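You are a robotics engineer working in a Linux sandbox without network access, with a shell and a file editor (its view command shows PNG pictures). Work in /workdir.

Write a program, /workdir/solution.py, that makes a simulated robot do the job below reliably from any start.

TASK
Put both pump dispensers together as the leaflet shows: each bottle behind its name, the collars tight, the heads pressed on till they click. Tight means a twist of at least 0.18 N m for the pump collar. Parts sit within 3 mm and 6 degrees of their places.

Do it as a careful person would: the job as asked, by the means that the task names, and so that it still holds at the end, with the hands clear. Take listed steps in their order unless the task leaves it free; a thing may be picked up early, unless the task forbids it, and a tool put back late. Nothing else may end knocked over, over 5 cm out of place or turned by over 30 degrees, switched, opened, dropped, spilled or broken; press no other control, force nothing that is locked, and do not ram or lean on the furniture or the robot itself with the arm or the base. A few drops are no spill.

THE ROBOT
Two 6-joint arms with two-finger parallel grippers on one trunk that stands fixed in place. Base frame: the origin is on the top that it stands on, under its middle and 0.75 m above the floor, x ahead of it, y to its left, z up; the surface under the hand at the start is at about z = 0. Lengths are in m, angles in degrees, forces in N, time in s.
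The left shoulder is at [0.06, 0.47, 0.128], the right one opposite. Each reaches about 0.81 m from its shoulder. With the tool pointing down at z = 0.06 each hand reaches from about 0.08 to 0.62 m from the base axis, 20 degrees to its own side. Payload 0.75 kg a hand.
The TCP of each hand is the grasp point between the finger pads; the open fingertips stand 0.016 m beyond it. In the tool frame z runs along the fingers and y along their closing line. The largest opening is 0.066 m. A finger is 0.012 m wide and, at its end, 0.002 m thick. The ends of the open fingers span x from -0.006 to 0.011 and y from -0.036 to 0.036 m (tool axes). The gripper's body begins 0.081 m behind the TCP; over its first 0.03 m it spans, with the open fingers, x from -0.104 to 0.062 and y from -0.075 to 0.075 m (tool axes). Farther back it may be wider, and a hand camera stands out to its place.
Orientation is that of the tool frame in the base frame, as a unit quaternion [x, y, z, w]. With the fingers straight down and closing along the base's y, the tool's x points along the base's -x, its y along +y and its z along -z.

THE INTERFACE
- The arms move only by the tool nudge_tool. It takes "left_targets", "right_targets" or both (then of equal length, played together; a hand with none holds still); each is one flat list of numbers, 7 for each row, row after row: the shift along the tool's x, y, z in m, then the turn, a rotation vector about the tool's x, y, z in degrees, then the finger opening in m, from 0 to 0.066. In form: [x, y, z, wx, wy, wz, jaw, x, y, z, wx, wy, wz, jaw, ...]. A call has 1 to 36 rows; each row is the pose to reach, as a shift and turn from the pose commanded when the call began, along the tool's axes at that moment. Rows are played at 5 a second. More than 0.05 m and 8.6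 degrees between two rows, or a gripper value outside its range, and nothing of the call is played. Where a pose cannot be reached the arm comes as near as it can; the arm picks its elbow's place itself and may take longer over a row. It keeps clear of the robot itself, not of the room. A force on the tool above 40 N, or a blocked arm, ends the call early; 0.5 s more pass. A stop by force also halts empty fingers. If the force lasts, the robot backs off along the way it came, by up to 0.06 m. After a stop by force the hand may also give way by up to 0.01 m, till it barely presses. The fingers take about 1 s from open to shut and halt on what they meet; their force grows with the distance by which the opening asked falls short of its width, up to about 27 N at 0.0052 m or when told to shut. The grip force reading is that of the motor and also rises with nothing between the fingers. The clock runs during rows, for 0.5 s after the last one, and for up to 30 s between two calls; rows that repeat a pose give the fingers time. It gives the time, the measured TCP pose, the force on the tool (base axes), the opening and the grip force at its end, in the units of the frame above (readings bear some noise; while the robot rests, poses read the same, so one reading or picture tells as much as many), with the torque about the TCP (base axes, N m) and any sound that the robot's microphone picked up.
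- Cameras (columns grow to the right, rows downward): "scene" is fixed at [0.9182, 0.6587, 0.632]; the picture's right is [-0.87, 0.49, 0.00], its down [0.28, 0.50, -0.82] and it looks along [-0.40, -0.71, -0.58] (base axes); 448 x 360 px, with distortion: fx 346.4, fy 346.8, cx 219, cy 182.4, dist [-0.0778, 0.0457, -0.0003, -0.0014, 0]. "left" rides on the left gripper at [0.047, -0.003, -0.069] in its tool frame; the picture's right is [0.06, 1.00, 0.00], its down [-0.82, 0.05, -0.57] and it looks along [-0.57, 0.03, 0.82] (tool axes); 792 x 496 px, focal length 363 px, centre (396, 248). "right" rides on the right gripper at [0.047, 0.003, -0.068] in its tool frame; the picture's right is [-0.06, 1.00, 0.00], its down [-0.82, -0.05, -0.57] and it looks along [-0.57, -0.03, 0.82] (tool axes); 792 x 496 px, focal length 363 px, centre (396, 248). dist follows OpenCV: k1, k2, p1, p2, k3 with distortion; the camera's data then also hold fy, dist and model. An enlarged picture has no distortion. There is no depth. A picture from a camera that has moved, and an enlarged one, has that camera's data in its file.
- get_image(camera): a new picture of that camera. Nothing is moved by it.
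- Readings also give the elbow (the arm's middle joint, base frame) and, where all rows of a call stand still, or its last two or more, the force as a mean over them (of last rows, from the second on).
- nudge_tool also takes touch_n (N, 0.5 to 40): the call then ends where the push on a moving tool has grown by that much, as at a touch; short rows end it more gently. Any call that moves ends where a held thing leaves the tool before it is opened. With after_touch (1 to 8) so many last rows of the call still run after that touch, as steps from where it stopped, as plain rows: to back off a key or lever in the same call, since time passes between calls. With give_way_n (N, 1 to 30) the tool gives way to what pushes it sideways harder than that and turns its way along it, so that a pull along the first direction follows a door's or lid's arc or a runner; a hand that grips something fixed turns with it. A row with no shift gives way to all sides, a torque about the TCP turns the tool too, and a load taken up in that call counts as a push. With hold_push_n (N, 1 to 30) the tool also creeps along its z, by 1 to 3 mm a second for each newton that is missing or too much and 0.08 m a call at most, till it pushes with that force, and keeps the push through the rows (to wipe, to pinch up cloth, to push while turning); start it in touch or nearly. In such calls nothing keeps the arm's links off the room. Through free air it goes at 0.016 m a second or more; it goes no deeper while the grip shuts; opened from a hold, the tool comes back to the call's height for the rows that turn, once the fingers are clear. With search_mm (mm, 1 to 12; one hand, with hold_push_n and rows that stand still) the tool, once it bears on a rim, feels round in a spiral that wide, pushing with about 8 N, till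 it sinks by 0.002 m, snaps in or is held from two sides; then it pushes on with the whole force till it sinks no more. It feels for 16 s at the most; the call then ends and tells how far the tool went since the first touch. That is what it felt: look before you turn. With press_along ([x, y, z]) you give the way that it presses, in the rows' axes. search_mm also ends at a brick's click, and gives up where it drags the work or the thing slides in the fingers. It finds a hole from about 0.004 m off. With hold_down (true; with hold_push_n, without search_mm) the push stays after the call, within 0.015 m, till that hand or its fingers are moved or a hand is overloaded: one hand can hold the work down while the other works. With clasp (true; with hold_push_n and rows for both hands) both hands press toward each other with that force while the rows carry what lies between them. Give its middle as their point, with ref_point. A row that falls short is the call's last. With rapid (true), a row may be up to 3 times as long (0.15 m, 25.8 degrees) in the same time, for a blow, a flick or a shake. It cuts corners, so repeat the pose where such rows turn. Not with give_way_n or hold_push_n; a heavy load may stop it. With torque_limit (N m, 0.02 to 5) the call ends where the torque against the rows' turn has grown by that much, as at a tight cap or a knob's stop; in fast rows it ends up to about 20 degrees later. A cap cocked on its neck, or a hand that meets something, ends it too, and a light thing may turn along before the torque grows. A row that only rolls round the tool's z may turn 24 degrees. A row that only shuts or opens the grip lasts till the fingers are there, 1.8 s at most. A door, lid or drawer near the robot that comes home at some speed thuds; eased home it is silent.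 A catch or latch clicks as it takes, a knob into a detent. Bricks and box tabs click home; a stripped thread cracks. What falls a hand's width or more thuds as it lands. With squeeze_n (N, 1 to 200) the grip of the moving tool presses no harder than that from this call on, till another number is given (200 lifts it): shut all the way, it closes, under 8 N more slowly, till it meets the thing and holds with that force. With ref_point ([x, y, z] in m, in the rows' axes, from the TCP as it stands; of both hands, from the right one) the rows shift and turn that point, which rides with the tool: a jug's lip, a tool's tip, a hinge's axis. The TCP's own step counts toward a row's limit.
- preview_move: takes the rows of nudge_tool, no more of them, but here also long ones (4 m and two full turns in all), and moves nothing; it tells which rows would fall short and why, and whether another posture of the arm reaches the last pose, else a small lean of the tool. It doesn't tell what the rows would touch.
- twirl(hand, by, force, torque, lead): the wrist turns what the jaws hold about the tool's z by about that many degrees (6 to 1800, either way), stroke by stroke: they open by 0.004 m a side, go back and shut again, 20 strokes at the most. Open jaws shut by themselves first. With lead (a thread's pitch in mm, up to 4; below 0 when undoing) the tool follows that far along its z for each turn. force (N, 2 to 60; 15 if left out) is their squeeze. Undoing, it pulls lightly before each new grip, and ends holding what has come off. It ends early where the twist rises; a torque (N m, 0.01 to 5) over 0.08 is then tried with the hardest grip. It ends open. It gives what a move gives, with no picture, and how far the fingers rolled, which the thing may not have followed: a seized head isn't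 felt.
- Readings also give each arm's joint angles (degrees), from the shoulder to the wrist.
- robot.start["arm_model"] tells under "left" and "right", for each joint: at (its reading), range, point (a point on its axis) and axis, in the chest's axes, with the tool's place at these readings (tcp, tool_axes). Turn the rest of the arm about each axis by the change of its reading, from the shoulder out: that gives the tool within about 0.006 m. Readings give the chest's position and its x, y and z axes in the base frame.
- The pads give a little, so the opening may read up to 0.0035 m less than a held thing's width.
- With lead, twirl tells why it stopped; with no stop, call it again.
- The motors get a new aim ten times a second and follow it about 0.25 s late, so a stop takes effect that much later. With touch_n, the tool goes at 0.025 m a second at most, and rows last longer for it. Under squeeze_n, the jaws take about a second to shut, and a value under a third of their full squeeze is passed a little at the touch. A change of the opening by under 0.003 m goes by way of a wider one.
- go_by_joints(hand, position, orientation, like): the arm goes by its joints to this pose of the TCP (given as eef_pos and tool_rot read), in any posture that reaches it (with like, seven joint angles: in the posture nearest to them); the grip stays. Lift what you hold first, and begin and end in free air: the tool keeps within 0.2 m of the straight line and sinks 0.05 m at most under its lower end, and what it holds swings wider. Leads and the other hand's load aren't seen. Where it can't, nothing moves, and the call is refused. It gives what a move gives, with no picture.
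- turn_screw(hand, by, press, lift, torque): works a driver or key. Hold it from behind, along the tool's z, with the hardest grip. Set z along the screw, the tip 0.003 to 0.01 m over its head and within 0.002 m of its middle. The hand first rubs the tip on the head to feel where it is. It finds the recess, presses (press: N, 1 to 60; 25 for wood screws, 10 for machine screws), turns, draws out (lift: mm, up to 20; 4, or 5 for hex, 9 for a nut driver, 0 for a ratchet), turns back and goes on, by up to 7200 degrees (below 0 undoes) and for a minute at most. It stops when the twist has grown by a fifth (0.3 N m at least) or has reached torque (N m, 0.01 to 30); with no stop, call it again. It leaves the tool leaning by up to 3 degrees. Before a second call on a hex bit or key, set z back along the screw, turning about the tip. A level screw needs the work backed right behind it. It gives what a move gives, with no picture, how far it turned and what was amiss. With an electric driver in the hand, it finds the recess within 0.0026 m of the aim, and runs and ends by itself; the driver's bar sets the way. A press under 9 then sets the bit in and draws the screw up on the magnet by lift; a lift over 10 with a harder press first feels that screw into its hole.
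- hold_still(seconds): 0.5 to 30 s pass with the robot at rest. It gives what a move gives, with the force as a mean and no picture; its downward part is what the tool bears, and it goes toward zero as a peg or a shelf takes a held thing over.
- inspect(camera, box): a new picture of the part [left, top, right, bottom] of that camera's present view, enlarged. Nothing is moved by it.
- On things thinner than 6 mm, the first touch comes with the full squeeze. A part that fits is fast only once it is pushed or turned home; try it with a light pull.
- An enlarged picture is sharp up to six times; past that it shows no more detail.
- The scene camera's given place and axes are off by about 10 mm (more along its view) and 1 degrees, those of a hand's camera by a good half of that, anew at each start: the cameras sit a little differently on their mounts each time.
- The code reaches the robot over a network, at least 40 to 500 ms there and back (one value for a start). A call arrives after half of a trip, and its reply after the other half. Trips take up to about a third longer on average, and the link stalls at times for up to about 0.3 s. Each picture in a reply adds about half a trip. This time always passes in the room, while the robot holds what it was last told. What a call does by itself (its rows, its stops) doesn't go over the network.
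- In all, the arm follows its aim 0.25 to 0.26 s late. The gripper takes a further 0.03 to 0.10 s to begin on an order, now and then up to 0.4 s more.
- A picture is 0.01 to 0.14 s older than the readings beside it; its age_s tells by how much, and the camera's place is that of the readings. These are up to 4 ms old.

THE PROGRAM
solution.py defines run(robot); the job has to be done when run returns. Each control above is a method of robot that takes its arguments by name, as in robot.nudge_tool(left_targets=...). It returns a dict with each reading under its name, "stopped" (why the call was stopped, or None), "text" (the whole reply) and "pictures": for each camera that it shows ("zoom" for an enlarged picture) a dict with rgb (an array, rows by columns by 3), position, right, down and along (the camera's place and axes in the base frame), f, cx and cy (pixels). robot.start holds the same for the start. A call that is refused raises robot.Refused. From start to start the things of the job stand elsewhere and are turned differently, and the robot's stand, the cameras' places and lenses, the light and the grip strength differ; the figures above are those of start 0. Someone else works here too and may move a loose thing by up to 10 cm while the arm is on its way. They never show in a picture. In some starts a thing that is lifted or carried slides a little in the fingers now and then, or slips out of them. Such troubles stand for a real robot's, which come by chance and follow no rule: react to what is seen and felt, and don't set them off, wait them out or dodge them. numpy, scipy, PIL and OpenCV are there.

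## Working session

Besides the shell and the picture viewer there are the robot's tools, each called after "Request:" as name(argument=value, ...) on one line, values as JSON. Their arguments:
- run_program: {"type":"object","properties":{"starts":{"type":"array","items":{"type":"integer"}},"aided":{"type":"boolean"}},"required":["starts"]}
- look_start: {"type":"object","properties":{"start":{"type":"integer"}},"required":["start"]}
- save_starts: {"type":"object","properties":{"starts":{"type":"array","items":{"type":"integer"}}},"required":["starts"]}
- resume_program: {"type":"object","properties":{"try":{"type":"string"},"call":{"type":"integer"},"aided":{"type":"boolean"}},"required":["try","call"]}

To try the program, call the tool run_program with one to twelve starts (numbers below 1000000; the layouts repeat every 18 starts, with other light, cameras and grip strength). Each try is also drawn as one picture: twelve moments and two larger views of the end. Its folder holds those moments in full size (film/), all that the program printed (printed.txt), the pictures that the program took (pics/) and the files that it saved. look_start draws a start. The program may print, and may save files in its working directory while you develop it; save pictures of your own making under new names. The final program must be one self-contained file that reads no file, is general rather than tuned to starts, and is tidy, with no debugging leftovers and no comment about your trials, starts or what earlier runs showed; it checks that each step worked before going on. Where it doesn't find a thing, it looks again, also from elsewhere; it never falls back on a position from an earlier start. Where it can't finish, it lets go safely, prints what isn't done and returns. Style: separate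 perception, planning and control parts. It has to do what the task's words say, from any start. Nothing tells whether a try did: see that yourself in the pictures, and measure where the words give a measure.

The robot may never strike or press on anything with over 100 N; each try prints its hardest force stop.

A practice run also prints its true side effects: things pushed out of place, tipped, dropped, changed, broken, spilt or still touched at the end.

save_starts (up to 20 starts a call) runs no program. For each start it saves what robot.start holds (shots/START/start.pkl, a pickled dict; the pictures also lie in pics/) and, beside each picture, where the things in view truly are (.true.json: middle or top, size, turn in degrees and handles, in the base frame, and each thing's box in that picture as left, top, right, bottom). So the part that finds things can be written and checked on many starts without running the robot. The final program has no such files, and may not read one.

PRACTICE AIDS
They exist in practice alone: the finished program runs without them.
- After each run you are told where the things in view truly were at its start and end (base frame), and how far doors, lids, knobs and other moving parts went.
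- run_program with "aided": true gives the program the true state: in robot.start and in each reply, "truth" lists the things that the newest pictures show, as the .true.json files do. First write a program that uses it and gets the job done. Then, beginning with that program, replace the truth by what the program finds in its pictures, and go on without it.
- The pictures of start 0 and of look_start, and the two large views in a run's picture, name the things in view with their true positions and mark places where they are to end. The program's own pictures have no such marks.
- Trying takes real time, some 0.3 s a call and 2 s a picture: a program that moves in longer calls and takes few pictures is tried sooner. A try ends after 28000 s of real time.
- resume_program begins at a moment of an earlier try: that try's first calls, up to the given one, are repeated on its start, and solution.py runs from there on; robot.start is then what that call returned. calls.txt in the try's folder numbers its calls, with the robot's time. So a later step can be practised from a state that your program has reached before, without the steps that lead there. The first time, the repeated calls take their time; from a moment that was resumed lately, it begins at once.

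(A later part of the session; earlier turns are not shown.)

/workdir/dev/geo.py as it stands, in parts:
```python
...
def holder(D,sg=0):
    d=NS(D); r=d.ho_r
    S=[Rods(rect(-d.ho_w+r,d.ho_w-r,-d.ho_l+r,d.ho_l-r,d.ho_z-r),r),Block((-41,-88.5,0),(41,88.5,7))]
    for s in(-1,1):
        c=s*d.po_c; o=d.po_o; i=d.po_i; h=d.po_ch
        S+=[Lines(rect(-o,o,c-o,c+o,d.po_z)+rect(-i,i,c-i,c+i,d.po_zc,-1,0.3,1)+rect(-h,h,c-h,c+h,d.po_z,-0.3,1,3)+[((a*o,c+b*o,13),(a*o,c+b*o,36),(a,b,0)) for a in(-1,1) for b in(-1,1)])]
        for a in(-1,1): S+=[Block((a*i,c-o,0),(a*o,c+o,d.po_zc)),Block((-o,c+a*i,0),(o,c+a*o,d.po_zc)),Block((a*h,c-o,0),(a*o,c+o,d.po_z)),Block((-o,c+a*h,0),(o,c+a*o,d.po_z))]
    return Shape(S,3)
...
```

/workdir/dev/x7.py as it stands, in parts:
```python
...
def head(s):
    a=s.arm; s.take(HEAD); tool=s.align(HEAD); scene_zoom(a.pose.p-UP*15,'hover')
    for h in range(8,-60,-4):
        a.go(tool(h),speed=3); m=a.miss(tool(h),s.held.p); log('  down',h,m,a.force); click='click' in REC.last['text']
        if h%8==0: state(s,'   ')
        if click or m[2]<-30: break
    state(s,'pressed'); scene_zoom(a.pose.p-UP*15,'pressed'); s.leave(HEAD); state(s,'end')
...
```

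Request:
run_program(starts=[108,109,110,111,112,113,114,115,116,117,118,119])

```text
start 108: the program ran to its end; ended at 1296 s after 803 calls; force stops 0; side effects: none; picture: runs/029_start108/film.png
truly, at the start (base frame, m): dispenser holder middle [0.451, 0.005, 0.019], turned 75.0 degrees; soap bottle middle [0.451, -0.351, 0.06], turned 92.0 degrees; neck seal middle [0.437, -0.252, 0.013], turned -88.0 degrees; pump barrel middle [0.535, -0.349, 0.062], turned -88.0 degrees; valve ball middle [0.507, -0.25, 0.027], turned -88.0 degrees; pump spring middle [0.582, -0.247, 0.021], turned -88.0 degrees; pump piston middle [0.605, -0.347, 0.03], turned -88.0 degrees; hand rub bottle middle [0.414, 0.294, 0.06], turned 96.0 degrees; neck seal middle [0.416, 0.194, 0.013], turned -84.0 degrees; pump barrel middle [0.499, 0.304, 0.062], turned -84.0 degrees; valve ball middle [0.485, 0.202, 0.027], turned -84.0 degrees; pump spring middle [0.56, 0.21, 0.021], turned -84.0 degrees; pump piston middle [0.569, 0.312, 0.03], turned -84.0 degrees; pump collar middle [0.664, -0.245, 0.022], turned -88.0 degrees; pump head middle [0.679, -0.344, 0.019], turned 92.0 degrees; pump collar middle [0.641, 0.219, 0.022], turned -84.0 degrees
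truly, at the end (base frame, m): dispenser holder middle [0.454, -0.012, 0.019], turned 89.0 degrees; soap bottle middle [0.453, -0.059, 0.064], turned 89.0 degrees; neck seal middle [0.454, -0.058, 0.115], turned -91.0 degrees; valve ball middle [0.454, -0.058, 0.085], turned -70.0 degrees; pump piston middle [0.454, -0.059, 0.139], turned -20.0 degrees; hand rub bottle middle [0.455, 0.034, 0.064], turned 90.0 degrees; neck seal middle [0.456, 0.034, 0.115], turned -88.0 degrees; pump barrel middle [0.456, 0.034, 0.075], turned -110.0 degrees; valve ball middle [0.456, 0.034, 0.085], turned -98.0 degrees; pump spring middle [0.456, 0.034, 0.104], turned -134.0 degrees; pump piston middle [0.456, 0.034, 0.139], turned -43.0 degrees; pump collar middle [0.453, -0.059, 0.119], turned -74.0 degrees; pump head middle [0.47, -0.06, 0.163], turned 89.0 degrees; pump collar middle [0.455, 0.034, 0.119], turned -118.0 degrees; pump head middle [0.471, 0.034, 0.163], turned 89.0 degrees; hand rub pump board middle [0.524, 0.257, 0.042], turned 96.0 degrees

start 109: the program ran to its end; ended at 1300 s after 745 calls; force stops 0; side effects: none; picture: runs/029_start109/film.png
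truly, at the start (base frame, m): dispenser holder middle [0.43, 0.028, 0.019], turned 115.0 degrees; soap bottle middle [0.435, -0.316, 0.06], turned 86.0 degrees; neck seal middle [0.432, -0.216, 0.013], turned -94.0 degrees; pump barrel middle [0.52, -0.322, 0.062], turned -94.0 degrees; pump spring middle [0.577, -0.226, 0.021], turned -94.0 degrees; pump piston middle [0.59, -0.327, 0.03], turned -94.0 degrees; hand rub bottle middle [0.447, 0.366, 0.06], turned 92.0 degrees; neck seal middle [0.44, 0.266, 0.013], turned -88.0 degrees; pump barrel middle [0.532, 0.369, 0.062], turned -88.0 degrees; valve ball middle [0.51, 0.268, 0.027], turned -88.0 degrees; pump spring middle [0.585, 0.27, 0.021], turned -88.0 degrees; pump piston middle [0.602, 0.371, 0.03], turned -88.0 degrees; pump collar middle [0.659, -0.232, 0.022], turned -94.0 degrees; pump head middle [0.663, -0.332, 0.019], turned 86.0 degrees; pump collar middle [0.667, 0.273, 0.022], turned -88.0 degrees; pump head middle [0.676, 0.373, 0.019], turned 92.0 degrees
truly, at the end (base frame, m): dispenser holder middle [0.437, 0.013, 0.019], turned 102.0 degrees; soap bottle middle [0.446, -0.032, 0.064], turned 102.0 degrees; neck seal middle [0.447, -0.032, 0.115], turned -77.0 degrees; pump piston middle [0.447, -0.032, 0.139], turned -66.0 degrees; hand rub bottle middle [0.429, 0.058, 0.064], turned 102.0 degrees; pump piston middle [0.43, 0.058, 0.139], turned -165.0 degrees; pump collar middle [0.446, -0.032, 0.119], turned -95.0 degrees; pump head middle [0.463, -0.029, 0.163], turned 101.0 degrees; pump collar middle [0.429, 0.058, 0.119], turned -122.0 degrees; pump head middle [0.447, 0.062, 0.162], turned 102.0 degrees; soap pump board middle [0.543, -0.274, 0.042], turned 86.0 degrees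; hand rub pump board middle [0.553, 0.319, 0.042], turned 92.0 degrees; napkin middle [0.383, -0.464, 0.02], its own corners [[0.359, -0.443, 0.001], [0.495, -0.436, 0.02], [0.465, -0.482, 0.064], [0.242, -0.484, 0.006]], 21% lying open; checked towel middle [0.346, 0.5, 0.023], its own corners [[0.341, 0.494, 0.001], [0.275, 0.428, 0.006], [0.381, 0.494, 0.03], [0.477, 0.477, 0.001]], 20% lying open; dispenser leaflet middle [0.189, -0.069, 0.133], turned 83.0 degrees

start 110: the program ran to its end; ended at 1415 s after 846 calls; force stops 0; side effects: none; picture: runs/029_start110/film.png
truly, at the start (base frame, m): dispenser holder middle [0.558, -0.02, 0.019], turned 123.0 degrees; soap bottle middle [0.452, -0.347, 0.06], turned 100.0 degrees; neck seal middle [0.425, -0.25, 0.013], turned -80.0 degrees; pump barrel middle [0.536, -0.332, 0.062], turned -80.0 degrees; valve ball middle [0.494, -0.238, 0.027], turned -80.0 degrees; pump spring middle [0.568, -0.225, 0.021], turned -80.0 degrees; pump piston middle [0.605, -0.32, 0.03], turned -80.0 degrees; hand rub bottle middle [0.442, 0.315, 0.06], turned 93.0 degrees; neck seal middle [0.438, 0.215, 0.013], turned -87.0 degrees; pump barrel middle [0.527, 0.32, 0.062], turned -87.0 degrees; pump spring middle [0.583, 0.223, 0.021], turned -87.0 degrees; pump piston middle [0.597, 0.324, 0.03], turned -87.0 degrees; pump collar middle [0.649, -0.211, 0.022], turned -80.0 degrees; pump head middle [0.678, -0.307, 0.019], turned 100.0 degrees; pump collar middle [0.665, 0.228, 0.022], turned -87.0 degrees; pump head middle [0.671, 0.328, 0.019], turned 93.0 degrees
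truly, at the end (base frame, m): dispenser holder middle [0.538, -0.017, 0.019], turned 110.0 degrees; soap bottle middle [0.554, -0.061, 0.064], turned 110.0 degrees; neck seal middle [0.554, -0.061, 0.115], turned -76.0 degrees; valve ball middle [0.553, -0.061, 0.085], turned -41.0 degrees; pump piston middle [0.554, -0.061, 0.139], turned -72.0 degrees; hand rub bottle middle [0.522, 0.026, 0.064], turned 111.0 degrees; neck seal middle [0.523, 0.026, 0.115], turned -74.0 degrees; pump barrel middle [0.522, 0.026, 0.075], turned -99.0 degrees; valve ball middle [0.522, 0.026, 0.085], turned -92.0 degrees; pump spring middle [0.522, 0.026, 0.104], turned -103.0 degrees; pump piston middle [0.523, 0.027, 0.139], turned -80.0 degrees; pump collar middle [0.554, -0.061, 0.119], turned -53.0 degrees; pump head middle [0.568, -0.056, 0.163], turned 110.0 degrees; pump collar middle [0.522, 0.026, 0.119], turned -98.0 degrees; pump head middle [0.538, 0.033, 0.162], turned 111.0 degrees; soap pump board middle [0.547, -0.28, 0.042], turned 100.0 degrees

start 111: the program ran to its end; ended at 1458 s after 891 calls; force stops 0; side effects: none; picture: runs/029_start111/film.png
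truly, at the start (base frame, m): dispenser holder middle [0.619, -0.003, 0.019], turned 108.0 degrees; soap bottle middle [0.447, -0.327, 0.06], turned 88.0 degrees; neck seal middle [0.441, -0.227, 0.013], turned -92.0 degrees; pump barrel middle [0.532, -0.33, 0.062], turned -92.0 degrees; valve ball middle [0.511, -0.229, 0.027], turned -92.0 degrees; pump spring middle [0.586, -0.232, 0.021], turned -92.0 degrees; pump piston middle [0.602, -0.333, 0.03], turned -92.0 degrees; hand rub bottle middle [0.447, 0.368, 0.06], turned 89.0 degrees; neck seal middle [0.436, 0.268, 0.013], turned -91.0 degrees; pump barrel middle [0.532, 0.367, 0.062], turned -91.0 degrees; valve ball middle [0.506, 0.267, 0.027], turned -91.0 degrees; pump spring middle [0.581, 0.266, 0.021], turned -91.0 degrees; pump piston middle [0.602, 0.366, 0.03], turned -91.0 degrees; pump collar middle [0.668, -0.235, 0.022], turned -92.0 degrees; pump head middle [0.676, -0.336, 0.019], turned 88.0 degrees; pump collar middle [0.663, 0.265, 0.022], turned -91.0 degrees
truly, at the end (base frame, m): dispenser holder middle [0.608, 0.004, 0.019], turned 97.0 degrees; soap bottle middle [0.614, -0.042, 0.064], turned 97.0 degrees; neck seal middle [0.615, -0.042, 0.115], turned -81.0 degrees; valve ball middle [0.616, -0.042, 0.085], turned -72.0 degrees; pump spring middle [0.615, -0.042, 0.104], turned -60.0 degrees; pump piston middle [0.615, -0.042, 0.139], turned -76.0 degrees; hand rub bottle middle [0.603, 0.049, 0.064], turned 99.0 degrees; neck seal middle [0.603, 0.05, 0.115], turned -111.0 degrees; pump piston middle [0.603, 0.049, 0.139], turned -165.0 degrees; pump collar middle [0.614, -0.042, 0.119], turned -74.0 degrees; pump head middle [0.631, -0.04, 0.163], turned 97.0 degrees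; pump collar middle [0.603, 0.049, 0.119], turned -120.0 degrees; pump head middle [0.618, 0.05, 0.163], turned 97.0 degrees; hand rub pump board middle [0.551, 0.316, 0.042], turned 89.0 degrees; soap pump board middle [0.554, -0.281, 0.042], turned 88.0 degrees; napkin middle [0.383, -0.464, 0.02], its own corners [[0.359, -0.443, 0.001], [0.495, -0.436, 0.02], [0.465, -0.482, 0.064], [0.242, -0.484, 0.006]], 21% lying open

start 112: the program ran to its end; ended at 1411 s after 839 calls; force stops 0; side effects: none; picture: runs/029_start112/film.png
truly, at the start (base frame, m): dispenser holder middle [0.532, 0.038, 0.019], turned 88.0 degrees; soap bottle middle [0.439, -0.333, 0.06], turned 92.0 degrees; neck seal middle [0.426, -0.234, 0.013], turned -88.0 degrees; pump barrel middle [0.524, -0.331, 0.062], turned -88.0 degrees; valve ball middle [0.496, -0.232, 0.027], turned -88.0 degrees; pump spring middle [0.571, -0.229, 0.021], turned -88.0 degrees; pump piston middle [0.594, -0.328, 0.03], turned -88.0 degrees; hand rub bottle middle [0.422, 0.336, 0.06], turned 89.0 degrees; neck seal middle [0.409, 0.236, 0.013], turned -91.0 degrees; pump barrel middle [0.507, 0.333, 0.062], turned -91.0 degrees; pump spring middle [0.554, 0.232, 0.021], turned -91.0 degrees; pump piston middle [0.577, 0.332, 0.03], turned -91.0 degrees; pump collar middle [0.653, -0.227, 0.022], turned -88.0 degrees; pump head middle [0.668, -0.326, 0.019], turned 92.0 degrees; pump collar middle [0.636, 0.23, 0.022], turned -91.0 degrees; pump head middle [0.651, 0.33, 0.019], turned 89.0 degrees
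truly, at the end (base frame, m): dispenser holder middle [0.514, 0.027, 0.019], turned 87.0 degrees; soap bottle middle [0.511, -0.019, 0.064], turned 87.0 degrees; neck seal middle [0.512, -0.018, 0.115], turned -94.0 degrees; valve ball middle [0.513, -0.018, 0.085], turned -72.0 degrees; pump piston middle [0.511, -0.018, 0.139], turned -76.0 degrees; hand rub bottle middle [0.517, 0.073, 0.064], turned 87.0 degrees; neck seal middle [0.518, 0.073, 0.115], turned -63.0 degrees; pump piston middle [0.518, 0.073, 0.139], turned -170.0 degrees; pump collar middle [0.511, -0.019, 0.119], turned -71.0 degrees; pump head middle [0.525, -0.02, 0.164], turned 84.0 degrees; pump collar middle [0.517, 0.073, 0.119], turned -125.0 degrees; pump head middle [0.533, 0.072, 0.163], turned 87.0 degrees; hand rub pump board middle [0.526, 0.283, 0.042], turned 89.0 degrees; soap pump board middle [0.543, -0.28, 0.042], turned 92.0 degrees; napkin middle [0.383, -0.464, 0.02], its own corners [[0.359, -0.443, 0.001], [0.495, -0.436, 0.02], [0.465, -0.482, 0.064], [0.242, -0.484, 0.006]], 21% lying open; checked towel middle [0.346, 0.5, 0.023], its own corners [[0.341, 0.494, 0.001], [0.275, 0.428, 0.006], [0.381, 0.494, 0.03], [0.477, 0.477, 0.001]], 20% lying open

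start 113: the program ran to its end; ended at 1294 s after 780 calls; force stops 0; side effects: none; picture: runs/029_start113/film.png
truly, at the start (base frame, m): dispenser holder middle [0.445, -0.021, 0.019], turned 128.0 degrees; soap bottle middle [0.446, -0.34, 0.06], turned 91.0 degrees; neck seal middle [0.433, -0.24, 0.013], turned -89.0 degrees; pump barrel middle [0.531, -0.338, 0.062], turned -89.0 degrees; valve ball middle [0.503, -0.238, 0.027], turned -89.0 degrees; pump spring middle [0.578, -0.237, 0.021], turned -89.0 degrees; pump piston middle [0.6, -0.336, 0.03], turned -89.0 degrees; hand rub bottle middle [0.432, 0.285, 0.06], turned 105.0 degrees; neck seal middle [0.449, 0.186, 0.013], turned -75.0 degrees; pump barrel middle [0.514, 0.308, 0.062], turned -75.0 degrees; pump spring middle [0.589, 0.224, 0.021], turned -75.0 degrees; pump piston middle [0.582, 0.326, 0.03], turned -75.0 degrees; pump collar middle [0.66, -0.235, 0.022], turned -89.0 degrees; pump head middle [0.674, -0.334, 0.019], turned 91.0 degrees; pump collar middle [0.668, 0.246, 0.022], turned -75.0 degrees; pump head middle [0.653, 0.345, 0.019], turned 105.0 degrees
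truly, at the end (base frame, m): dispenser holder middle [0.457, -0.016, 0.019], turned 115.0 degrees; soap bottle middle [0.477, -0.057, 0.064], turned 116.0 degrees; valve ball middle [0.477, -0.056, 0.085], turned -45.0 degrees; pump piston middle [0.476, -0.057, 0.139], turned 28.0 degrees; hand rub bottle middle [0.439, 0.026, 0.064], turned 115.0 degrees; neck seal middle [0.44, 0.026, 0.115], turned -66.0 degrees; pump piston middle [0.439, 0.025, 0.139], turned -7.0 degrees; pump collar middle [0.477, -0.057, 0.119], turned -46.0 degrees; pump head middle [0.489, -0.049, 0.164], turned 117.0 degrees; pump collar middle [0.439, 0.026, 0.119], turned -84.0 degrees; pump head middle [0.452, 0.031, 0.163], turned 114.0 degrees; soap pump board middle [0.549, -0.287, 0.042], turned 91.0 degrees; hand rub pump board middle [0.546, 0.265, 0.042], turned 105.0 degrees; napkin middle [0.383, -0.464, 0.02], its own corners [[0.359, -0.443, 0.001], [0.495, -0.436, 0.02], [0.465, -0.482, 0.064], [0.242, -0.484, 0.006]], 21% lying open; checked towel middle [0.346, 0.5, 0.023], its own corners [[0.341, 0.494, 0.001], [0.275, 0.428, 0.006], [0.381, 0.494, 0.03], [0.477, 0.477, 0.001]], 20% lying open; dispenser leaflet middle [0.198, 0.014, 0.133], turned 101.0 degrees

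start 114: the program ran to its end; ended at 1446 s after 755 calls; force stops 0; side effects: none; picture: runs/029_start114/film.png
truly, at the start (base frame, m): dispenser holder middle [0.432, 0.022, 0.019], turned 120.0 degrees; soap bottle middle [0.455, -0.352, 0.06], turned 91.0 degrees; neck seal middle [0.444, -0.252, 0.013], turned -89.0 degrees; pump barrel middle [0.54, -0.351, 0.062], turned -89.0 degrees; valve ball middle [0.514, -0.251, 0.027], turned -89.0 degrees; pump spring middle [0.589, -0.25, 0.021], turned -89.0 degrees; pump piston middle [0.61, -0.35, 0.03], turned -89.0 degrees; hand rub bottle middle [0.442, 0.326, 0.06], turned 89.0 degrees; neck seal middle [0.431, 0.226, 0.013], turned -91.0 degrees; pump barrel middle [0.527, 0.325, 0.062], turned -91.0 degrees; valve ball middle [0.501, 0.225, 0.027], turned -91.0 degrees; pump spring middle [0.576, 0.224, 0.021], turned -91.0 degrees; pump piston middle [0.597, 0.324, 0.03], turned -91.0 degrees; pump collar middle [0.671, -0.249, 0.022], turned -89.0 degrees; pump head middle [0.684, -0.349, 0.019], turned 91.0 degrees; pump collar middle [0.658, 0.223, 0.022], turned -91.0 degrees
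truly, at the end (base frame, m): dispenser holder middle [0.451, 0.004, 0.019], turned 106.0 degrees; soap bottle middle [0.463, -0.04, 0.064], turned 108.0 degrees; pump piston middle [0.463, -0.04, 0.139], turned 0.0 degrees; hand rub bottle middle [0.439, 0.049, 0.064], turned 106.0 degrees; neck seal middle [0.438, 0.049, 0.115], turned -98.0 degrees; valve ball middle [0.438, 0.049, 0.085], turned -164.0 degrees; pump piston middle [0.438, 0.048, 0.139], turned -104.0 degrees; pump collar middle [0.463, -0.04, 0.119], turned -50.0 degrees; pump head middle [0.478, -0.036, 0.163], turned 107.0 degrees; pump collar middle [0.439, 0.049, 0.119], turned -118.0 degrees; pump head middle [0.453, 0.051, 0.163], turned 104.0 degrees; hand rub pump board middle [0.547, 0.275, 0.042], turned 89.0 degrees; soap pump board middle [0.559, -0.301, 0.042], turned 91.0 degrees; napkin middle [0.383, -0.464, 0.02], its own corners [[0.359, -0.443, 0.001], [0.495, -0.436, 0.02], [0.465, -0.482, 0.064], [0.242, -0.484, 0.006]], 21% lying open; checked towel middle [0.346, 0.5, 0.023], its own corners [[0.341, 0.494, 0.001], [0.275, 0.428, 0.006], [0.381, 0.494, 0.03], [0.477, 0.477, 0.001]], 20% lying open; dispenser leaflet middle [0.194, 0.016, 0.133], turned 100.0 degrees

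start 115: the program ran to its end; ended at 1301 s after 776 calls; force stops 0; side effects: none; picture: runs/029_start115/film.png
truly, at the start (base frame, m): dispenser holder middle [0.493, 0.004, 0.019], turned 77.0 degrees; soap bottle middle [0.442, -0.321, 0.06], turned 89.0 degrees; neck seal middle [0.433, -0.221, 0.013], turned -91.0 degrees; pump barrel middle [0.527, -0.322, 0.062], turned -91.0 degrees; valve ball middle [0.503, -0.222, 0.027], turned -91.0 degrees; pump spring middle [0.578, -0.223, 0.021], turned -91.0 degrees; pump piston middle [0.597, -0.323, 0.03], turned -91.0 degrees; hand rub bottle middle [0.465, 0.375, 0.06], turned 90.0 degrees; neck seal middle [0.456, 0.275, 0.013], turned -90.0 degrees; pump barrel middle [0.55, 0.375, 0.062], turned -90.0 degrees; valve ball middle [0.526, 0.275, 0.027], turned -90.0 degrees; pump spring middle [0.601, 0.276, 0.021], turned -90.0 degrees; pump piston middle [0.62, 0.376, 0.03], turned -90.0 degrees; pump collar middle [0.66, -0.224, 0.022], turned -91.0 degrees; pump head middle [0.67, -0.324, 0.019], turned 89.0 degrees; pump collar middle [0.683, 0.276, 0.022], turned -90.0 degrees
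truly, at the end (base frame, m): dispenser holder middle [0.47, 0.002, 0.019], turned 89.0 degrees; soap bottle middle [0.47, -0.044, 0.064], turned 89.0 degrees; neck seal middle [0.471, -0.043, 0.115], turned -91.0 degrees; valve ball middle [0.471, -0.044, 0.085], turned -70.0 degrees; pump piston middle [0.47, -0.044, 0.139], turned -67.0 degrees; hand rub bottle middle [0.471, 0.049, 0.064], turned 89.0 degrees; pump piston middle [0.471, 0.049, 0.139], turned 174.0 degrees; pump collar middle [0.47, -0.044, 0.119], turned -72.0 degrees; pump head middle [0.485, -0.045, 0.163], turned 90.0 degrees; pump collar middle [0.471, 0.049, 0.119], turned -135.0 degrees; pump head middle [0.485, 0.049, 0.163], turned 89.0 degrees; soap pump board middle [0.547, -0.272, 0.042], turned 89.0 degrees; hand rub pump board middle [0.57, 0.325, 0.042], turned 90.0 degrees; napkin middle [0.383, -0.464, 0.02], its own corners [[0.359, -0.443, 0.001], [0.495, -0.436, 0.02], [0.465, -0.482, 0.064], [0.242, -0.484, 0.006]], 21% lying open; checked towel middle [0.346, 0.5, 0.023], its own corners [[0.341, 0.494, 0.001], [0.275, 0.428, 0.006], [0.381, 0.494, 0.03], [0.477, 0.477, 0.001]], 20% lying open; dispenser leaflet middle [0.207, -0.021, 0.133], turned 78.0 degrees

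start 116: the program ran to its end; ended at 1239 s after 705 calls; force stops 0; side effects: none; picture: runs/029_start116/film.png
truly, at the start (base frame, m): dispenser holder middle [0.502, 0.001, 0.019], turned 84.0 degrees; soap bottle middle [0.452, -0.32, 0.06], turned 90.0 degrees; neck seal middle [0.442, -0.22, 0.013], turned -90.0 degrees; pump barrel middle [0.537, -0.321, 0.062], turned -90.0 degrees; valve ball middle [0.512, -0.22, 0.027], turned -90.0 degrees; pump spring middle [0.587, -0.221, 0.021], turned -90.0 degrees; pump piston middle [0.607, -0.321, 0.03], turned -90.0 degrees; hand rub bottle middle [0.427, 0.304, 0.06], turned 83.0 degrees; neck seal middle [0.405, 0.206, 0.013], turned -97.0 degrees; pump barrel middle [0.511, 0.294, 0.062], turned -97.0 degrees; valve ball middle [0.474, 0.197, 0.027], turned -97.0 degrees; pump spring middle [0.549, 0.188, 0.021], turned -97.0 degrees; pump piston middle [0.581, 0.285, 0.03], turned -97.0 degrees; pump collar middle [0.669, -0.221, 0.022], turned -90.0 degrees; pump head middle [0.68, -0.321, 0.019], turned 90.0 degrees; pump collar middle [0.63, 0.178, 0.022], turned -97.0 degrees
truly, at the end (base frame, m): dispenser holder middle [0.484, -0.002, 0.019], turned 91.0 degrees; soap bottle middle [0.485, -0.048, 0.064], turned 90.0 degrees; neck seal middle [0.486, -0.048, 0.115], turned -67.0 degrees; pump piston middle [0.486, -0.047, 0.139], turned -73.0 degrees; hand rub bottle middle [0.482, 0.044, 0.064], turned 92.0 degrees; neck seal middle [0.483, 0.044, 0.115], turned -57.0 degrees; valve ball middle [0.484, 0.044, 0.085], turned -115.0 degrees; pump spring middle [0.483, 0.044, 0.104], turned -120.0 degrees; pump piston middle [0.482, 0.044, 0.139], turned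 -167.0 degrees; pump collar middle [0.485, -0.048, 0.119], turned -71.0 degrees; pump head middle [0.502, -0.046, 0.163], turned 90.0 degrees; pump collar middle [0.482, 0.044, 0.119], turned -131.0 degrees; pump head middle [0.497, 0.044, 0.163], turned 89.0 degrees; hand rub pump board middle [0.525, 0.242, 0.042], turned 83.0 degrees; soap pump board middle [0.557, -0.271, 0.042], turned 90.0 degrees; napkin middle [0.383, -0.464, 0.02], its own corners [[0.359, -0.443, 0.001], [0.495, -0.436, 0.02], [0.465, -0.482, 0.064], [0.242, -0.484, 0.006]], 21% lying open

start 117: the program ran to its end; ended at 1244 s after 727 calls; force stops 0; side effects: none; picture: runs/029_start117/film.png
truly, at the start (base frame, m): dispenser holder middle [0.427, -0.011, 0.019], turned 64.0 degrees; soap bottle middle [0.458, -0.34, 0.06], turned 94.0 degrees; neck seal middle [0.442, -0.24, 0.013], turned -86.0 degrees; pump barrel middle [0.543, -0.334, 0.062], turned -86.0 degrees; valve ball middle [0.512, -0.236, 0.027], turned -86.0 degrees; pump spring middle [0.586, -0.231, 0.021], turned -86.0 degrees; pump piston middle [0.613, -0.33, 0.03], turned -86.0 degrees; hand rub bottle middle [0.443, 0.291, 0.06], turned 99.0 degrees; neck seal middle [0.45, 0.191, 0.013], turned -81.0 degrees; pump barrel middle [0.527, 0.305, 0.062], turned -80.0 degrees; pump spring middle [0.593, 0.215, 0.021], turned -81.0 degrees; pump piston middle [0.596, 0.317, 0.03], turned -81.0 degrees; pump collar middle [0.668, -0.226, 0.022], turned -86.0 degrees; pump head middle [0.686, -0.325, 0.019], turned 94.0 degrees; pump collar middle [0.674, 0.228, 0.022], turned -81.0 degrees; pump head middle [0.669, 0.329, 0.019], turned 99.0 degrees
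truly, at the end (base frame, m): dispenser holder middle [0.44, 0.003, 0.019], turned 79.0 degrees; soap bottle middle [0.431, -0.043, 0.064], turned 79.0 degrees; pump piston middle [0.432, -0.043, 0.139], turned -5.0 degrees; hand rub bottle middle [0.45, 0.048, 0.064], turned 80.0 degrees; neck seal middle [0.45, 0.047, 0.115], turned -86.0 degrees; valve ball middle [0.45, 0.048, 0.085], turned -108.0 degrees; pump piston middle [0.449, 0.048, 0.139], turned -114.0 degrees; pump collar middle [0.431, -0.043, 0.119], turned -76.0 degrees; pump head middle [0.448, -0.047, 0.163], turned 78.0 degrees; pump collar middle [0.45, 0.048, 0.119], turned -121.0 degrees; pump head middle [0.464, 0.045, 0.163], turned 76.0 degrees; hand rub pump board middle [0.555, 0.259, 0.042], turned 99.0 degrees; soap pump board middle [0.559, -0.283, 0.042], turned 94.0 degrees; napkin middle [0.383, -0.464, 0.02], its own corners [[0.359, -0.443, 0.001], [0.495, -0.436, 0.02], [0.465, -0.482, 0.064], [0.242, -0.484, 0.006]], 21% lying open; checked towel middle [0.346, 0.5, 0.023], its own corners [[0.341, 0.494, 0.001], [0.275, 0.428, 0.006], [0.381, 0.494, 0.03], [0.477, 0.477, 0.001]], 20% lying open; dispenser leaflet middle [0.189, -0.07, 0.133], turned 93.0 degrees

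start 118: the program ran to its end; ended at 1296 s after 757 calls; force stops 0; side effects: none; picture: runs/029_start118/film.png
truly, at the start (base frame, m): dispenser holder middle [0.506, -0.009, 0.019], turned 76.0 degrees; soap bottle middle [0.436, -0.311, 0.06], turned 88.0 degrees; neck seal middle [0.431, -0.21, 0.013], turned -92.0 degrees; pump barrel middle [0.521, -0.314, 0.062], turned -92.0 degrees; valve ball middle [0.501, -0.213, 0.027], turned -92.0 degrees; pump spring middle [0.576, -0.216, 0.021], turned -92.0 degrees; pump piston middle [0.591, -0.317, 0.03], turned -92.0 degrees; hand rub bottle middle [0.437, 0.296, 0.06], turned 98.0 degrees; neck seal middle [0.441, 0.195, 0.013], turned -82.0 degrees; pump barrel middle [0.522, 0.307, 0.062], turned -82.0 degrees; pump spring middle [0.585, 0.215, 0.021], turned -82.0 degrees; pump piston middle [0.591, 0.317, 0.03], turned -82.0 degrees; pump collar middle [0.657, -0.22, 0.022], turned -92.0 degrees; pump head middle [0.665, -0.32, 0.019], turned 88.0 degrees; pump collar middle [0.666, 0.226, 0.022], turned -82.0 degrees; pump head middle [0.664, 0.327, 0.019], turned 98.0 degrees
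truly, at the end (base frame, m): dispenser holder middle [0.488, -0.01, 0.019], turned 86.0 degrees; soap bottle middle [0.486, -0.055, 0.064], turned 86.0 degrees; neck seal middle [0.486, -0.055, 0.115], turned -86.0 degrees; valve ball middle [0.486, -0.055, 0.085], turned -48.0 degrees; pump piston middle [0.486, -0.055, 0.139], turned -74.0 degrees; hand rub bottle middle [0.491, 0.036, 0.064], turned 87.0 degrees; neck seal middle [0.49, 0.036, 0.115], turned -88.0 degrees; pump barrel middle [0.49, 0.036, 0.075], turned -112.0 degrees; valve ball middle [0.49, 0.037, 0.085], turned -101.0 degrees; pump piston middle [0.491, 0.036, 0.139], turned -35.0 degrees; pump collar middle [0.486, -0.055, 0.119], turned -74.0 degrees; pump head middle [0.501, -0.055, 0.163], turned 85.0 degrees; pump collar middle [0.491, 0.036, 0.119], turned -114.0 degrees; pump head middle [0.508, 0.034, 0.162], turned 86.0 degrees; soap pump board middle [0.543, -0.265, 0.042], turned 88.0 degrees; hand rub pump board middle [0.548, 0.261, 0.042], turned 98.0 degrees

start 119: the program ran to its end; ended at 1202 s after 722 calls; force stops 0; side effects: none; picture: runs/029_start119/film.png
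truly, at the start (base frame, m): dispenser holder middle [0.522, -0.065, 0.019], turned 88.0 degrees; soap bottle middle [0.449, -0.347, 0.06], turned 90.0 degrees; neck seal middle [0.439, -0.247, 0.013], turned -90.0 degrees; pump barrel middle [0.534, -0.347, 0.062], turned -90.0 degrees; valve ball middle [0.509, -0.247, 0.027], turned -90.0 degrees; pump spring middle [0.584, -0.247, 0.021], turned -90.0 degrees; pump piston middle [0.604, -0.347, 0.03], turned -90.0 degrees; hand rub bottle middle [0.417, 0.293, 0.06], turned 90.0 degrees; neck seal middle [0.407, 0.193, 0.013], turned -90.0 degrees; pump barrel middle [0.502, 0.293, 0.062], turned -90.0 degrees; valve ball middle [0.477, 0.193, 0.027], turned -90.0 degrees; pump spring middle [0.552, 0.193, 0.021], turned -90.0 degrees; pump piston middle [0.572, 0.293, 0.03], turned -90.0 degrees; pump collar middle [0.666, -0.247, 0.022], turned -90.0 degrees; pump head middle [0.678, -0.347, 0.019], turned 90.0 degrees; pump collar middle [0.634, 0.193, 0.022], turned -90.0 degrees
truly, at the end (base frame, m): dispenser holder middle [0.506, -0.051, 0.019], turned 92.0 degrees; soap bottle middle [0.507, -0.097, 0.064], turned 92.0 degrees; neck seal middle [0.508, -0.096, 0.115], turned -86.0 degrees; valve ball middle [0.508, -0.096, 0.085], turned -61.0 degrees; pump piston middle [0.508, -0.096, 0.139], turned -6.0 degrees; hand rub bottle middle [0.504, -0.005, 0.064], turned 93.0 degrees; neck seal middle [0.505, -0.005, 0.115], turned -57.0 degrees; pump barrel middle [0.505, -0.005, 0.075], turned -121.0 degrees; valve ball middle [0.504, -0.005, 0.085], turned -148.0 degrees; pump piston middle [0.505, -0.006, 0.139], turned -95.0 degrees; pump collar middle [0.507, -0.097, 0.119], turned -69.0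 degrees; pump head middle [0.523, -0.095, 0.163], turned 93.0 degrees; pump collar middle [0.504, -0.005, 0.119], turned -119.0 degrees; pump head middle [0.522, -0.005, 0.163], turned 94.0 degrees; hand rub pump board middle [0.522, 0.243, 0.042], turned 90.0 degrees; soap pump board middle [0.554, -0.297, 0.042], turned 90.0 degrees
```

```bash
cd /workdir/dev; cat fin.py | head -30; python3 fin.py 029 | cut -c1-200; cd ../runs; ls 029_start108 029_start108/film; wc -c 029_*/printed.txt; head -c 900 029_start108/calls.txt; ls 029_start108/pics | tail -4
```

```text
# final true state of runs: fin.py 017
import sys,glob,pickle,numpy as np
def recs(d):
    f=open(d+'/rec.pkl','rb')
    while True:
        try: yield pickle.load(f)
        except EOFError: return
if __name__=='__main__':
  for d in sorted(glob.glob(f'/workdir/runs/{sys.argv[1]}*')):
    T=[r for r in recs(d) if r[4].get('truth')][-1][4]['truth']
    if len(sys.argv)>2: print([t for t in T if 'head' in t['name'] or 'piston' in t['name']][:2]); sys.argv.pop()
    h=[t for t in T if 'holder' in t['name']][0]; out=d.split('/')[-1]
    for b in [t for t in T if 'bottle' in t['name']]:
        out+=' | '+b['name'][:4]
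        for k in('collar','piston','head'):
            c=[t for t in T if k in t['name'] and np.hypot(*np.subtract(t['centre'],b['centre'])[:2])<.04]
            if c: t=c[0]; out+=' %s(%.1f %.1f z%.1f l%.0f%s)'%(k[0],*np.subtract(t['centre'],b['centre'])[:2]*1000,t['centre'][2]*1000,t['tilt'],' y%d'%(t['yaw']-h['yaw']) if k=='head' else '')
    print(out)
029_start108:
calls.txt
film
film.png
pics
printed.txt
solution.py

029_start108/film:
00_0s.png
01_37s.png
02_95s.png
03_138s.png
04_197s.png
05_313s.png
06_432s.png
07_667s.png
08_783s.png
09_919s.png
10_1137s.png
11_1296s.png
0 029_start108/printed.txt
0 029_start109/printed.txt
0 029_start110/printed.txt
0 029_start111/printed.txt
0 029_start112/printed.txt
0 029_start113/printed.txt
0 029_start114/printed.txt
0 029_start115/printed.txt
0 029_start116/printed.txt
0 029_start117/printed.txt
0 029_start118/printed.txt
0 029_start119/printed.txt
0 total
1 0.8 s go_by_joints
2 3.4 s nudge_tool
3 4.2 s go_by_joints
4 6.2 s nudge_tool
5 8.8 s nudge_tool
6 9.9 s nudge_tool
7 10.0 s get_image
8 11.3 s nudge_tool
9 11.3 s get_image
10 12.6 s nudge_tool
11 12.7 s get_image
12 16.3 s nudge_tool
13 16.4 s get_image
14 20.0 s nudge_tool
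15 20.0 s get_image
16 23.3 s nudge_tool
17 23.4 s get_image
18 26.6 s nudge_tool
19 26.7 s get_image
20 29.8 s nudge_tool
21 31.0 s nudge_tool
22 31.1 s get_image
23 32.3 s nudge_tool
24 32.4 s get_image
25 33.6 s nudge_tool
26 33.7 s get_image
27 37.3 s nudge_tool
28 37.4 s get_image
29 41.0 s nudge_tool
30 41.1 s get_image
31 44.3 s nudge_tool
32 44.3 s get_image
33 47.6 s nudge_tool
34 47.7 s get_image
35 51.8 s nudge_tool
36 51.8 s get_image
37 55.6 s nudge_tool
38 55.7 s get_image
39 60.6 s nudge_tool
40 61.4 s go_by_joints
41 66.7 s nudge_tool
42 66.8 s get_image
43 68.9 s nudge_tool
44 70.7 s nudge_tool
45857_right.json
857_right.png
861_left.json
861_left.pngTraceback (most recent call last):
  File "/workdir/dev/fin.py", line 10, in <module>
    T=[r for r in recs(d) if r[4].get('truth')][-1][4]['truth']
                  ~~~~^^^
  File "/workdir/dev/fin.py", line 4, in recs
    f=open(d+'/rec.pkl','rb')
FileNotFoundError: [Errno 2] No such file or directory: '/workdir/runs/029_start108/rec.pkl'
```

View /workdir/runs/029_start111/film.png

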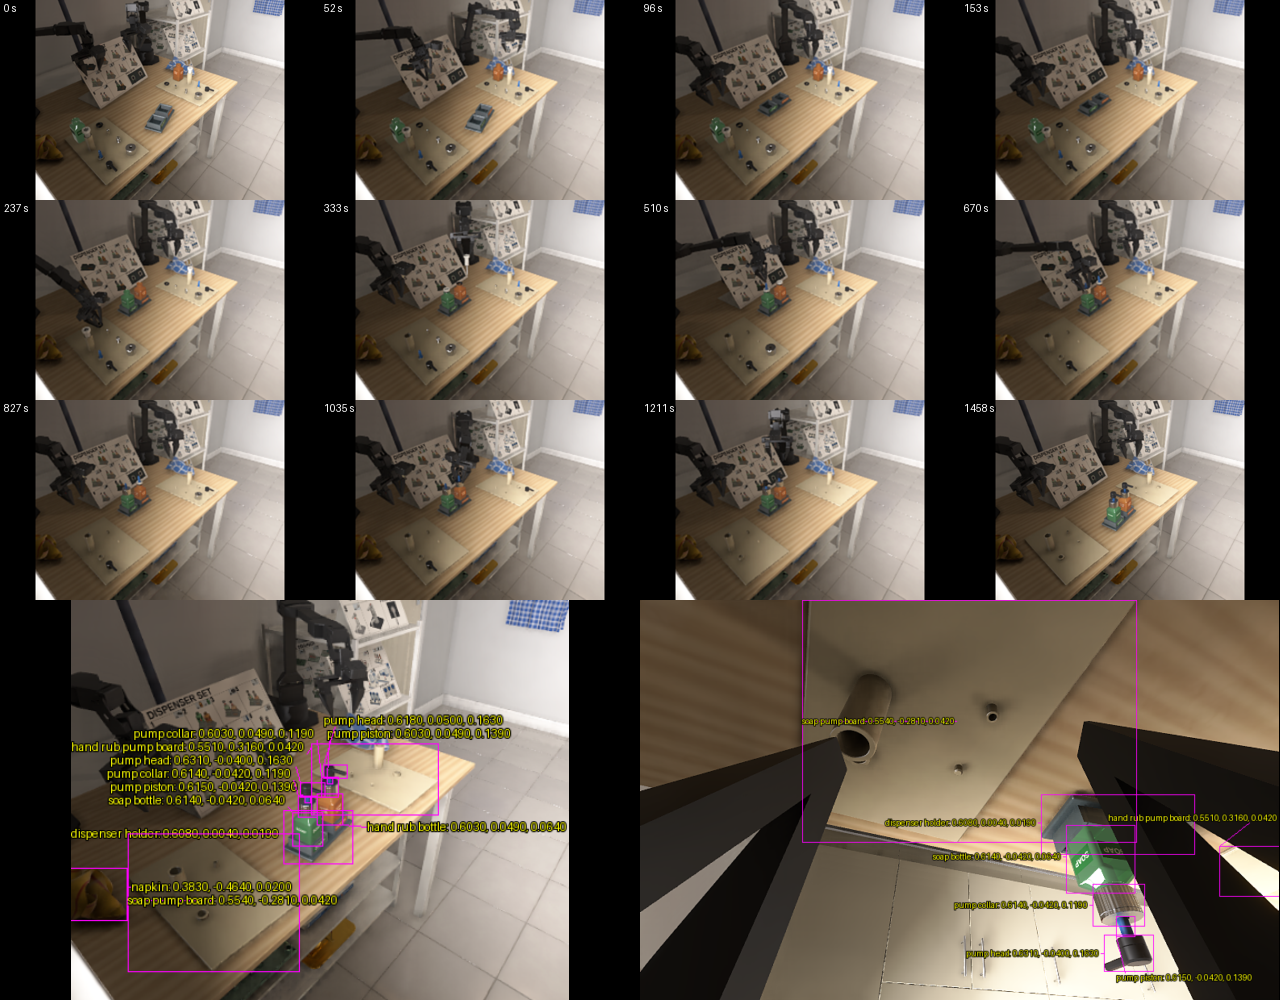

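```bash
cd /workdir/dev; cat > ev.py <<'EOF'
import numpy as np,sys
# start: holder0(x y yaw) holder(x y yaw) | bottle(x y yaw) piston(x y) head(x y z yaw) twice
for l in sys.stdin:
    v=np.array(l.split(),float)
    if not len(v): continue
    s,h0,h=v[0],v[1:4],v[4:7]; a=np.radians(h[2]-90); R=np.array([[np.cos(a),np.sin(a)],[-np.sin(a),np.cos(a)]])
    o='%d holder %2.0f mm %3.0f deg'%(s,np.hypot(*(h-h0)[:2]),h[2]-h0[2])
    for k,y in((7,-45.8),(16,45.8)):
        b,p,hd=v[k:k+3],v[k+3:k+5],v[k+5:k+9]
        bo=R@(b[:2]-h[:2])-(0,y); po=R@(p-b[:2]); ho=np.r_[R@(hd[:2]-b[:2])-(15.7,0),hd[2]-163]
        o+=' | bottle %.1f %+.0f piston %.1f head (%+.1f %+.1f) %.1f yaw %+.0f'%(np.hypot(*bo),b[2]-h[2],np.hypot(*po),*ho[:2],np.linalg.norm(ho),hd[3]-h[2])
    print(o)
EOF
cat > r029.txt <<'EOF'
108 451 5 75 454 -12 89 453 -59 89 454 -59 470 -60 163 89 455 34 90 456 34 471 34 163 89
109 430 28 115 437 13 102 446 -32 102 447 -32 463 -29 163 101 429 58 102 430 58 447 62 162 102
110 558 -20 123 538 -17 110 554 -61 110 554 -61 568 -56 163 110 522 26 111 523 27 538 33 162 111
111 619 -3 108 608 4 97 614 -42 97 615 -42 631 -40 163 97 603 49 99 603 49 618 50 163 97
112 532 38 88 514 27 87 511 -19 87 511 -18 525 -20 164 84 517 73 87 518 73 533 72 163 87
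113 445 -21 128 457 -16 115 477 -57 116 476 -57 489 -49 164 117 439 26 115 439 25 452 31 163 114
114 432 22 120 451 4 106 463 -40 108 463 -40 478 -36 163 107 439 49 106 438 48 453 51 163 104
115 493 4 77 470 2 89 470 -44 89 470 -44 485 -45 163 90 471 49 89 471 49 485 49 163 89
116 502 1 84 484 -2 91 485 -48 90 486 -47 502 -46 163 90 482 44 92 482 44 497 44 163 89
117 427 -11 64 440 3 79 431 -43 79 432 -43 448 -47 163 78 450 48 80 449 48 464 45 163 76
118 506 -9 76 488 -10 86 486 -55 86 486 -55 501 -55 163 85 491 36 87 491 36 508 34 162 86
119 522 -65 88 506 -51 92 507 -97 92 508 -96 523 -95 163 93 504 -5 93 505 -6 522 -5 163 94
EOF
python3 ev.py < r029.txt
python3 - <<'EOF'
import glob,cv2,numpy as np,re
rows=[]
for d in sorted(glob.glob('/workdir/runs/029_*')):
    P=sorted(glob.glob(d+'/pics/*.png'),key=lambda p:int(re.search(r'pics/(\d+)',p)[1]))[-2:]
    ims=[cv2.imread(p) for p in P]
    ims=[np.uint8(255*(cv2.resize(i[0:330,200:600],(300,248))/255)**0.7) for i in ims]
    im=np.hstack(ims); cv2.putText(im,d[-3:],(4,16),0,0.55,(0,255,255),2); rows.append(im)
cv2.imwrite('/tmp/a.png',np.vstack([np.hstack(rows[i:i+3]) for i in range(0,12,3)]))
EOF
```

```text
108 holder 17 mm  14 deg | bottle 1.2 +0 piston 1.0 head (+1.3 -0.7) 1.5 yaw +0 | bottle 0.3 +1 piston 1.0 head (+0.3 +0.3) 0.4 yaw +0
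109 holder 17 mm -13 deg | bottle 0.6 +0 piston 1.0 head (+1.6 -0.6) 1.7 yaw -1 | bottle 1.5 +0 piston 1.0 head (+2.7 +0.2) 2.9 yaw +0
110 holder 20 mm -13 deg | bottle 1.0 +0 piston 0.0 head (-0.8 -0.1) 0.8 yaw +0 | bottle 0.3 +1 piston 1.4 head (+1.7 +1.1) 2.3 yaw +1
111 holder 13 mm -11 deg | bottle 0.7 +0 piston 1.0 head (+1.4 -0.1) 1.4 yaw +0 | bottle 0.7 +2 piston 0.0 head (-0.7 -0.8) 1.1 yaw +0
112 holder 21 mm  -1 deg | bottle 0.7 +0 piston 1.0 head (-1.7 -0.3) 2.0 yaw -3 | bottle 0.7 +0 piston 1.0 head (+0.3 -0.2) 0.4 yaw +0
113 holder 13 mm -13 deg | bottle 0.8 +1 piston 1.0 head (-1.4 +2.2) 2.8 yaw +2 | bottle 1.4 +0 piston 1.0 head (-1.8 -1.0) 2.0 yaw -1
114 holder 26 mm -14 deg | bottle 0.6 +2 piston 0.0 head (-0.2 -0.3) 0.3 yaw +1 | bottle 1.2 +0 piston 1.4 head (-1.7 -1.9) 2.6 yaw -2
115 holder 23 mm  12 deg | bottle 0.8 +0 piston 0.0 head (-0.7 -0.7) 1.0 yaw +1 | bottle 1.2 +0 piston 0.0 head (-1.7 +0.2) 1.7 yaw +0
116 holder 18 mm   7 deg | bottle 0.3 -1 piston 1.4 head (+1.3 +1.7) 2.2 yaw -1 | bottle 1.2 +1 piston 0.0 head (-0.7 -0.3) 0.7 yaw -2
117 holder 19 mm  15 deg | bottle 1.1 +0 piston 1.0 head (+1.8 -0.7) 1.9 yaw -1 | bottle 1.3 +1 piston 1.0 head (-1.4 -0.3) 1.4 yaw -3
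118 holder 18 mm  10 deg | bottle 1.4 +0 piston 0.0 head (-0.7 +1.0) 1.3 yaw -1 | bottle 0.4 +1 piston 0.0 head (+1.4 -0.8) 1.9 yaw +0
119 holder 21 mm   4 deg | bottle 0.6 +0 piston 1.4 head (+0.4 +1.4) 1.5 yaw +1 | bottle 0.5 +1 piston 1.4 head (+2.3 -0.6) 2.4 yaw +2
```

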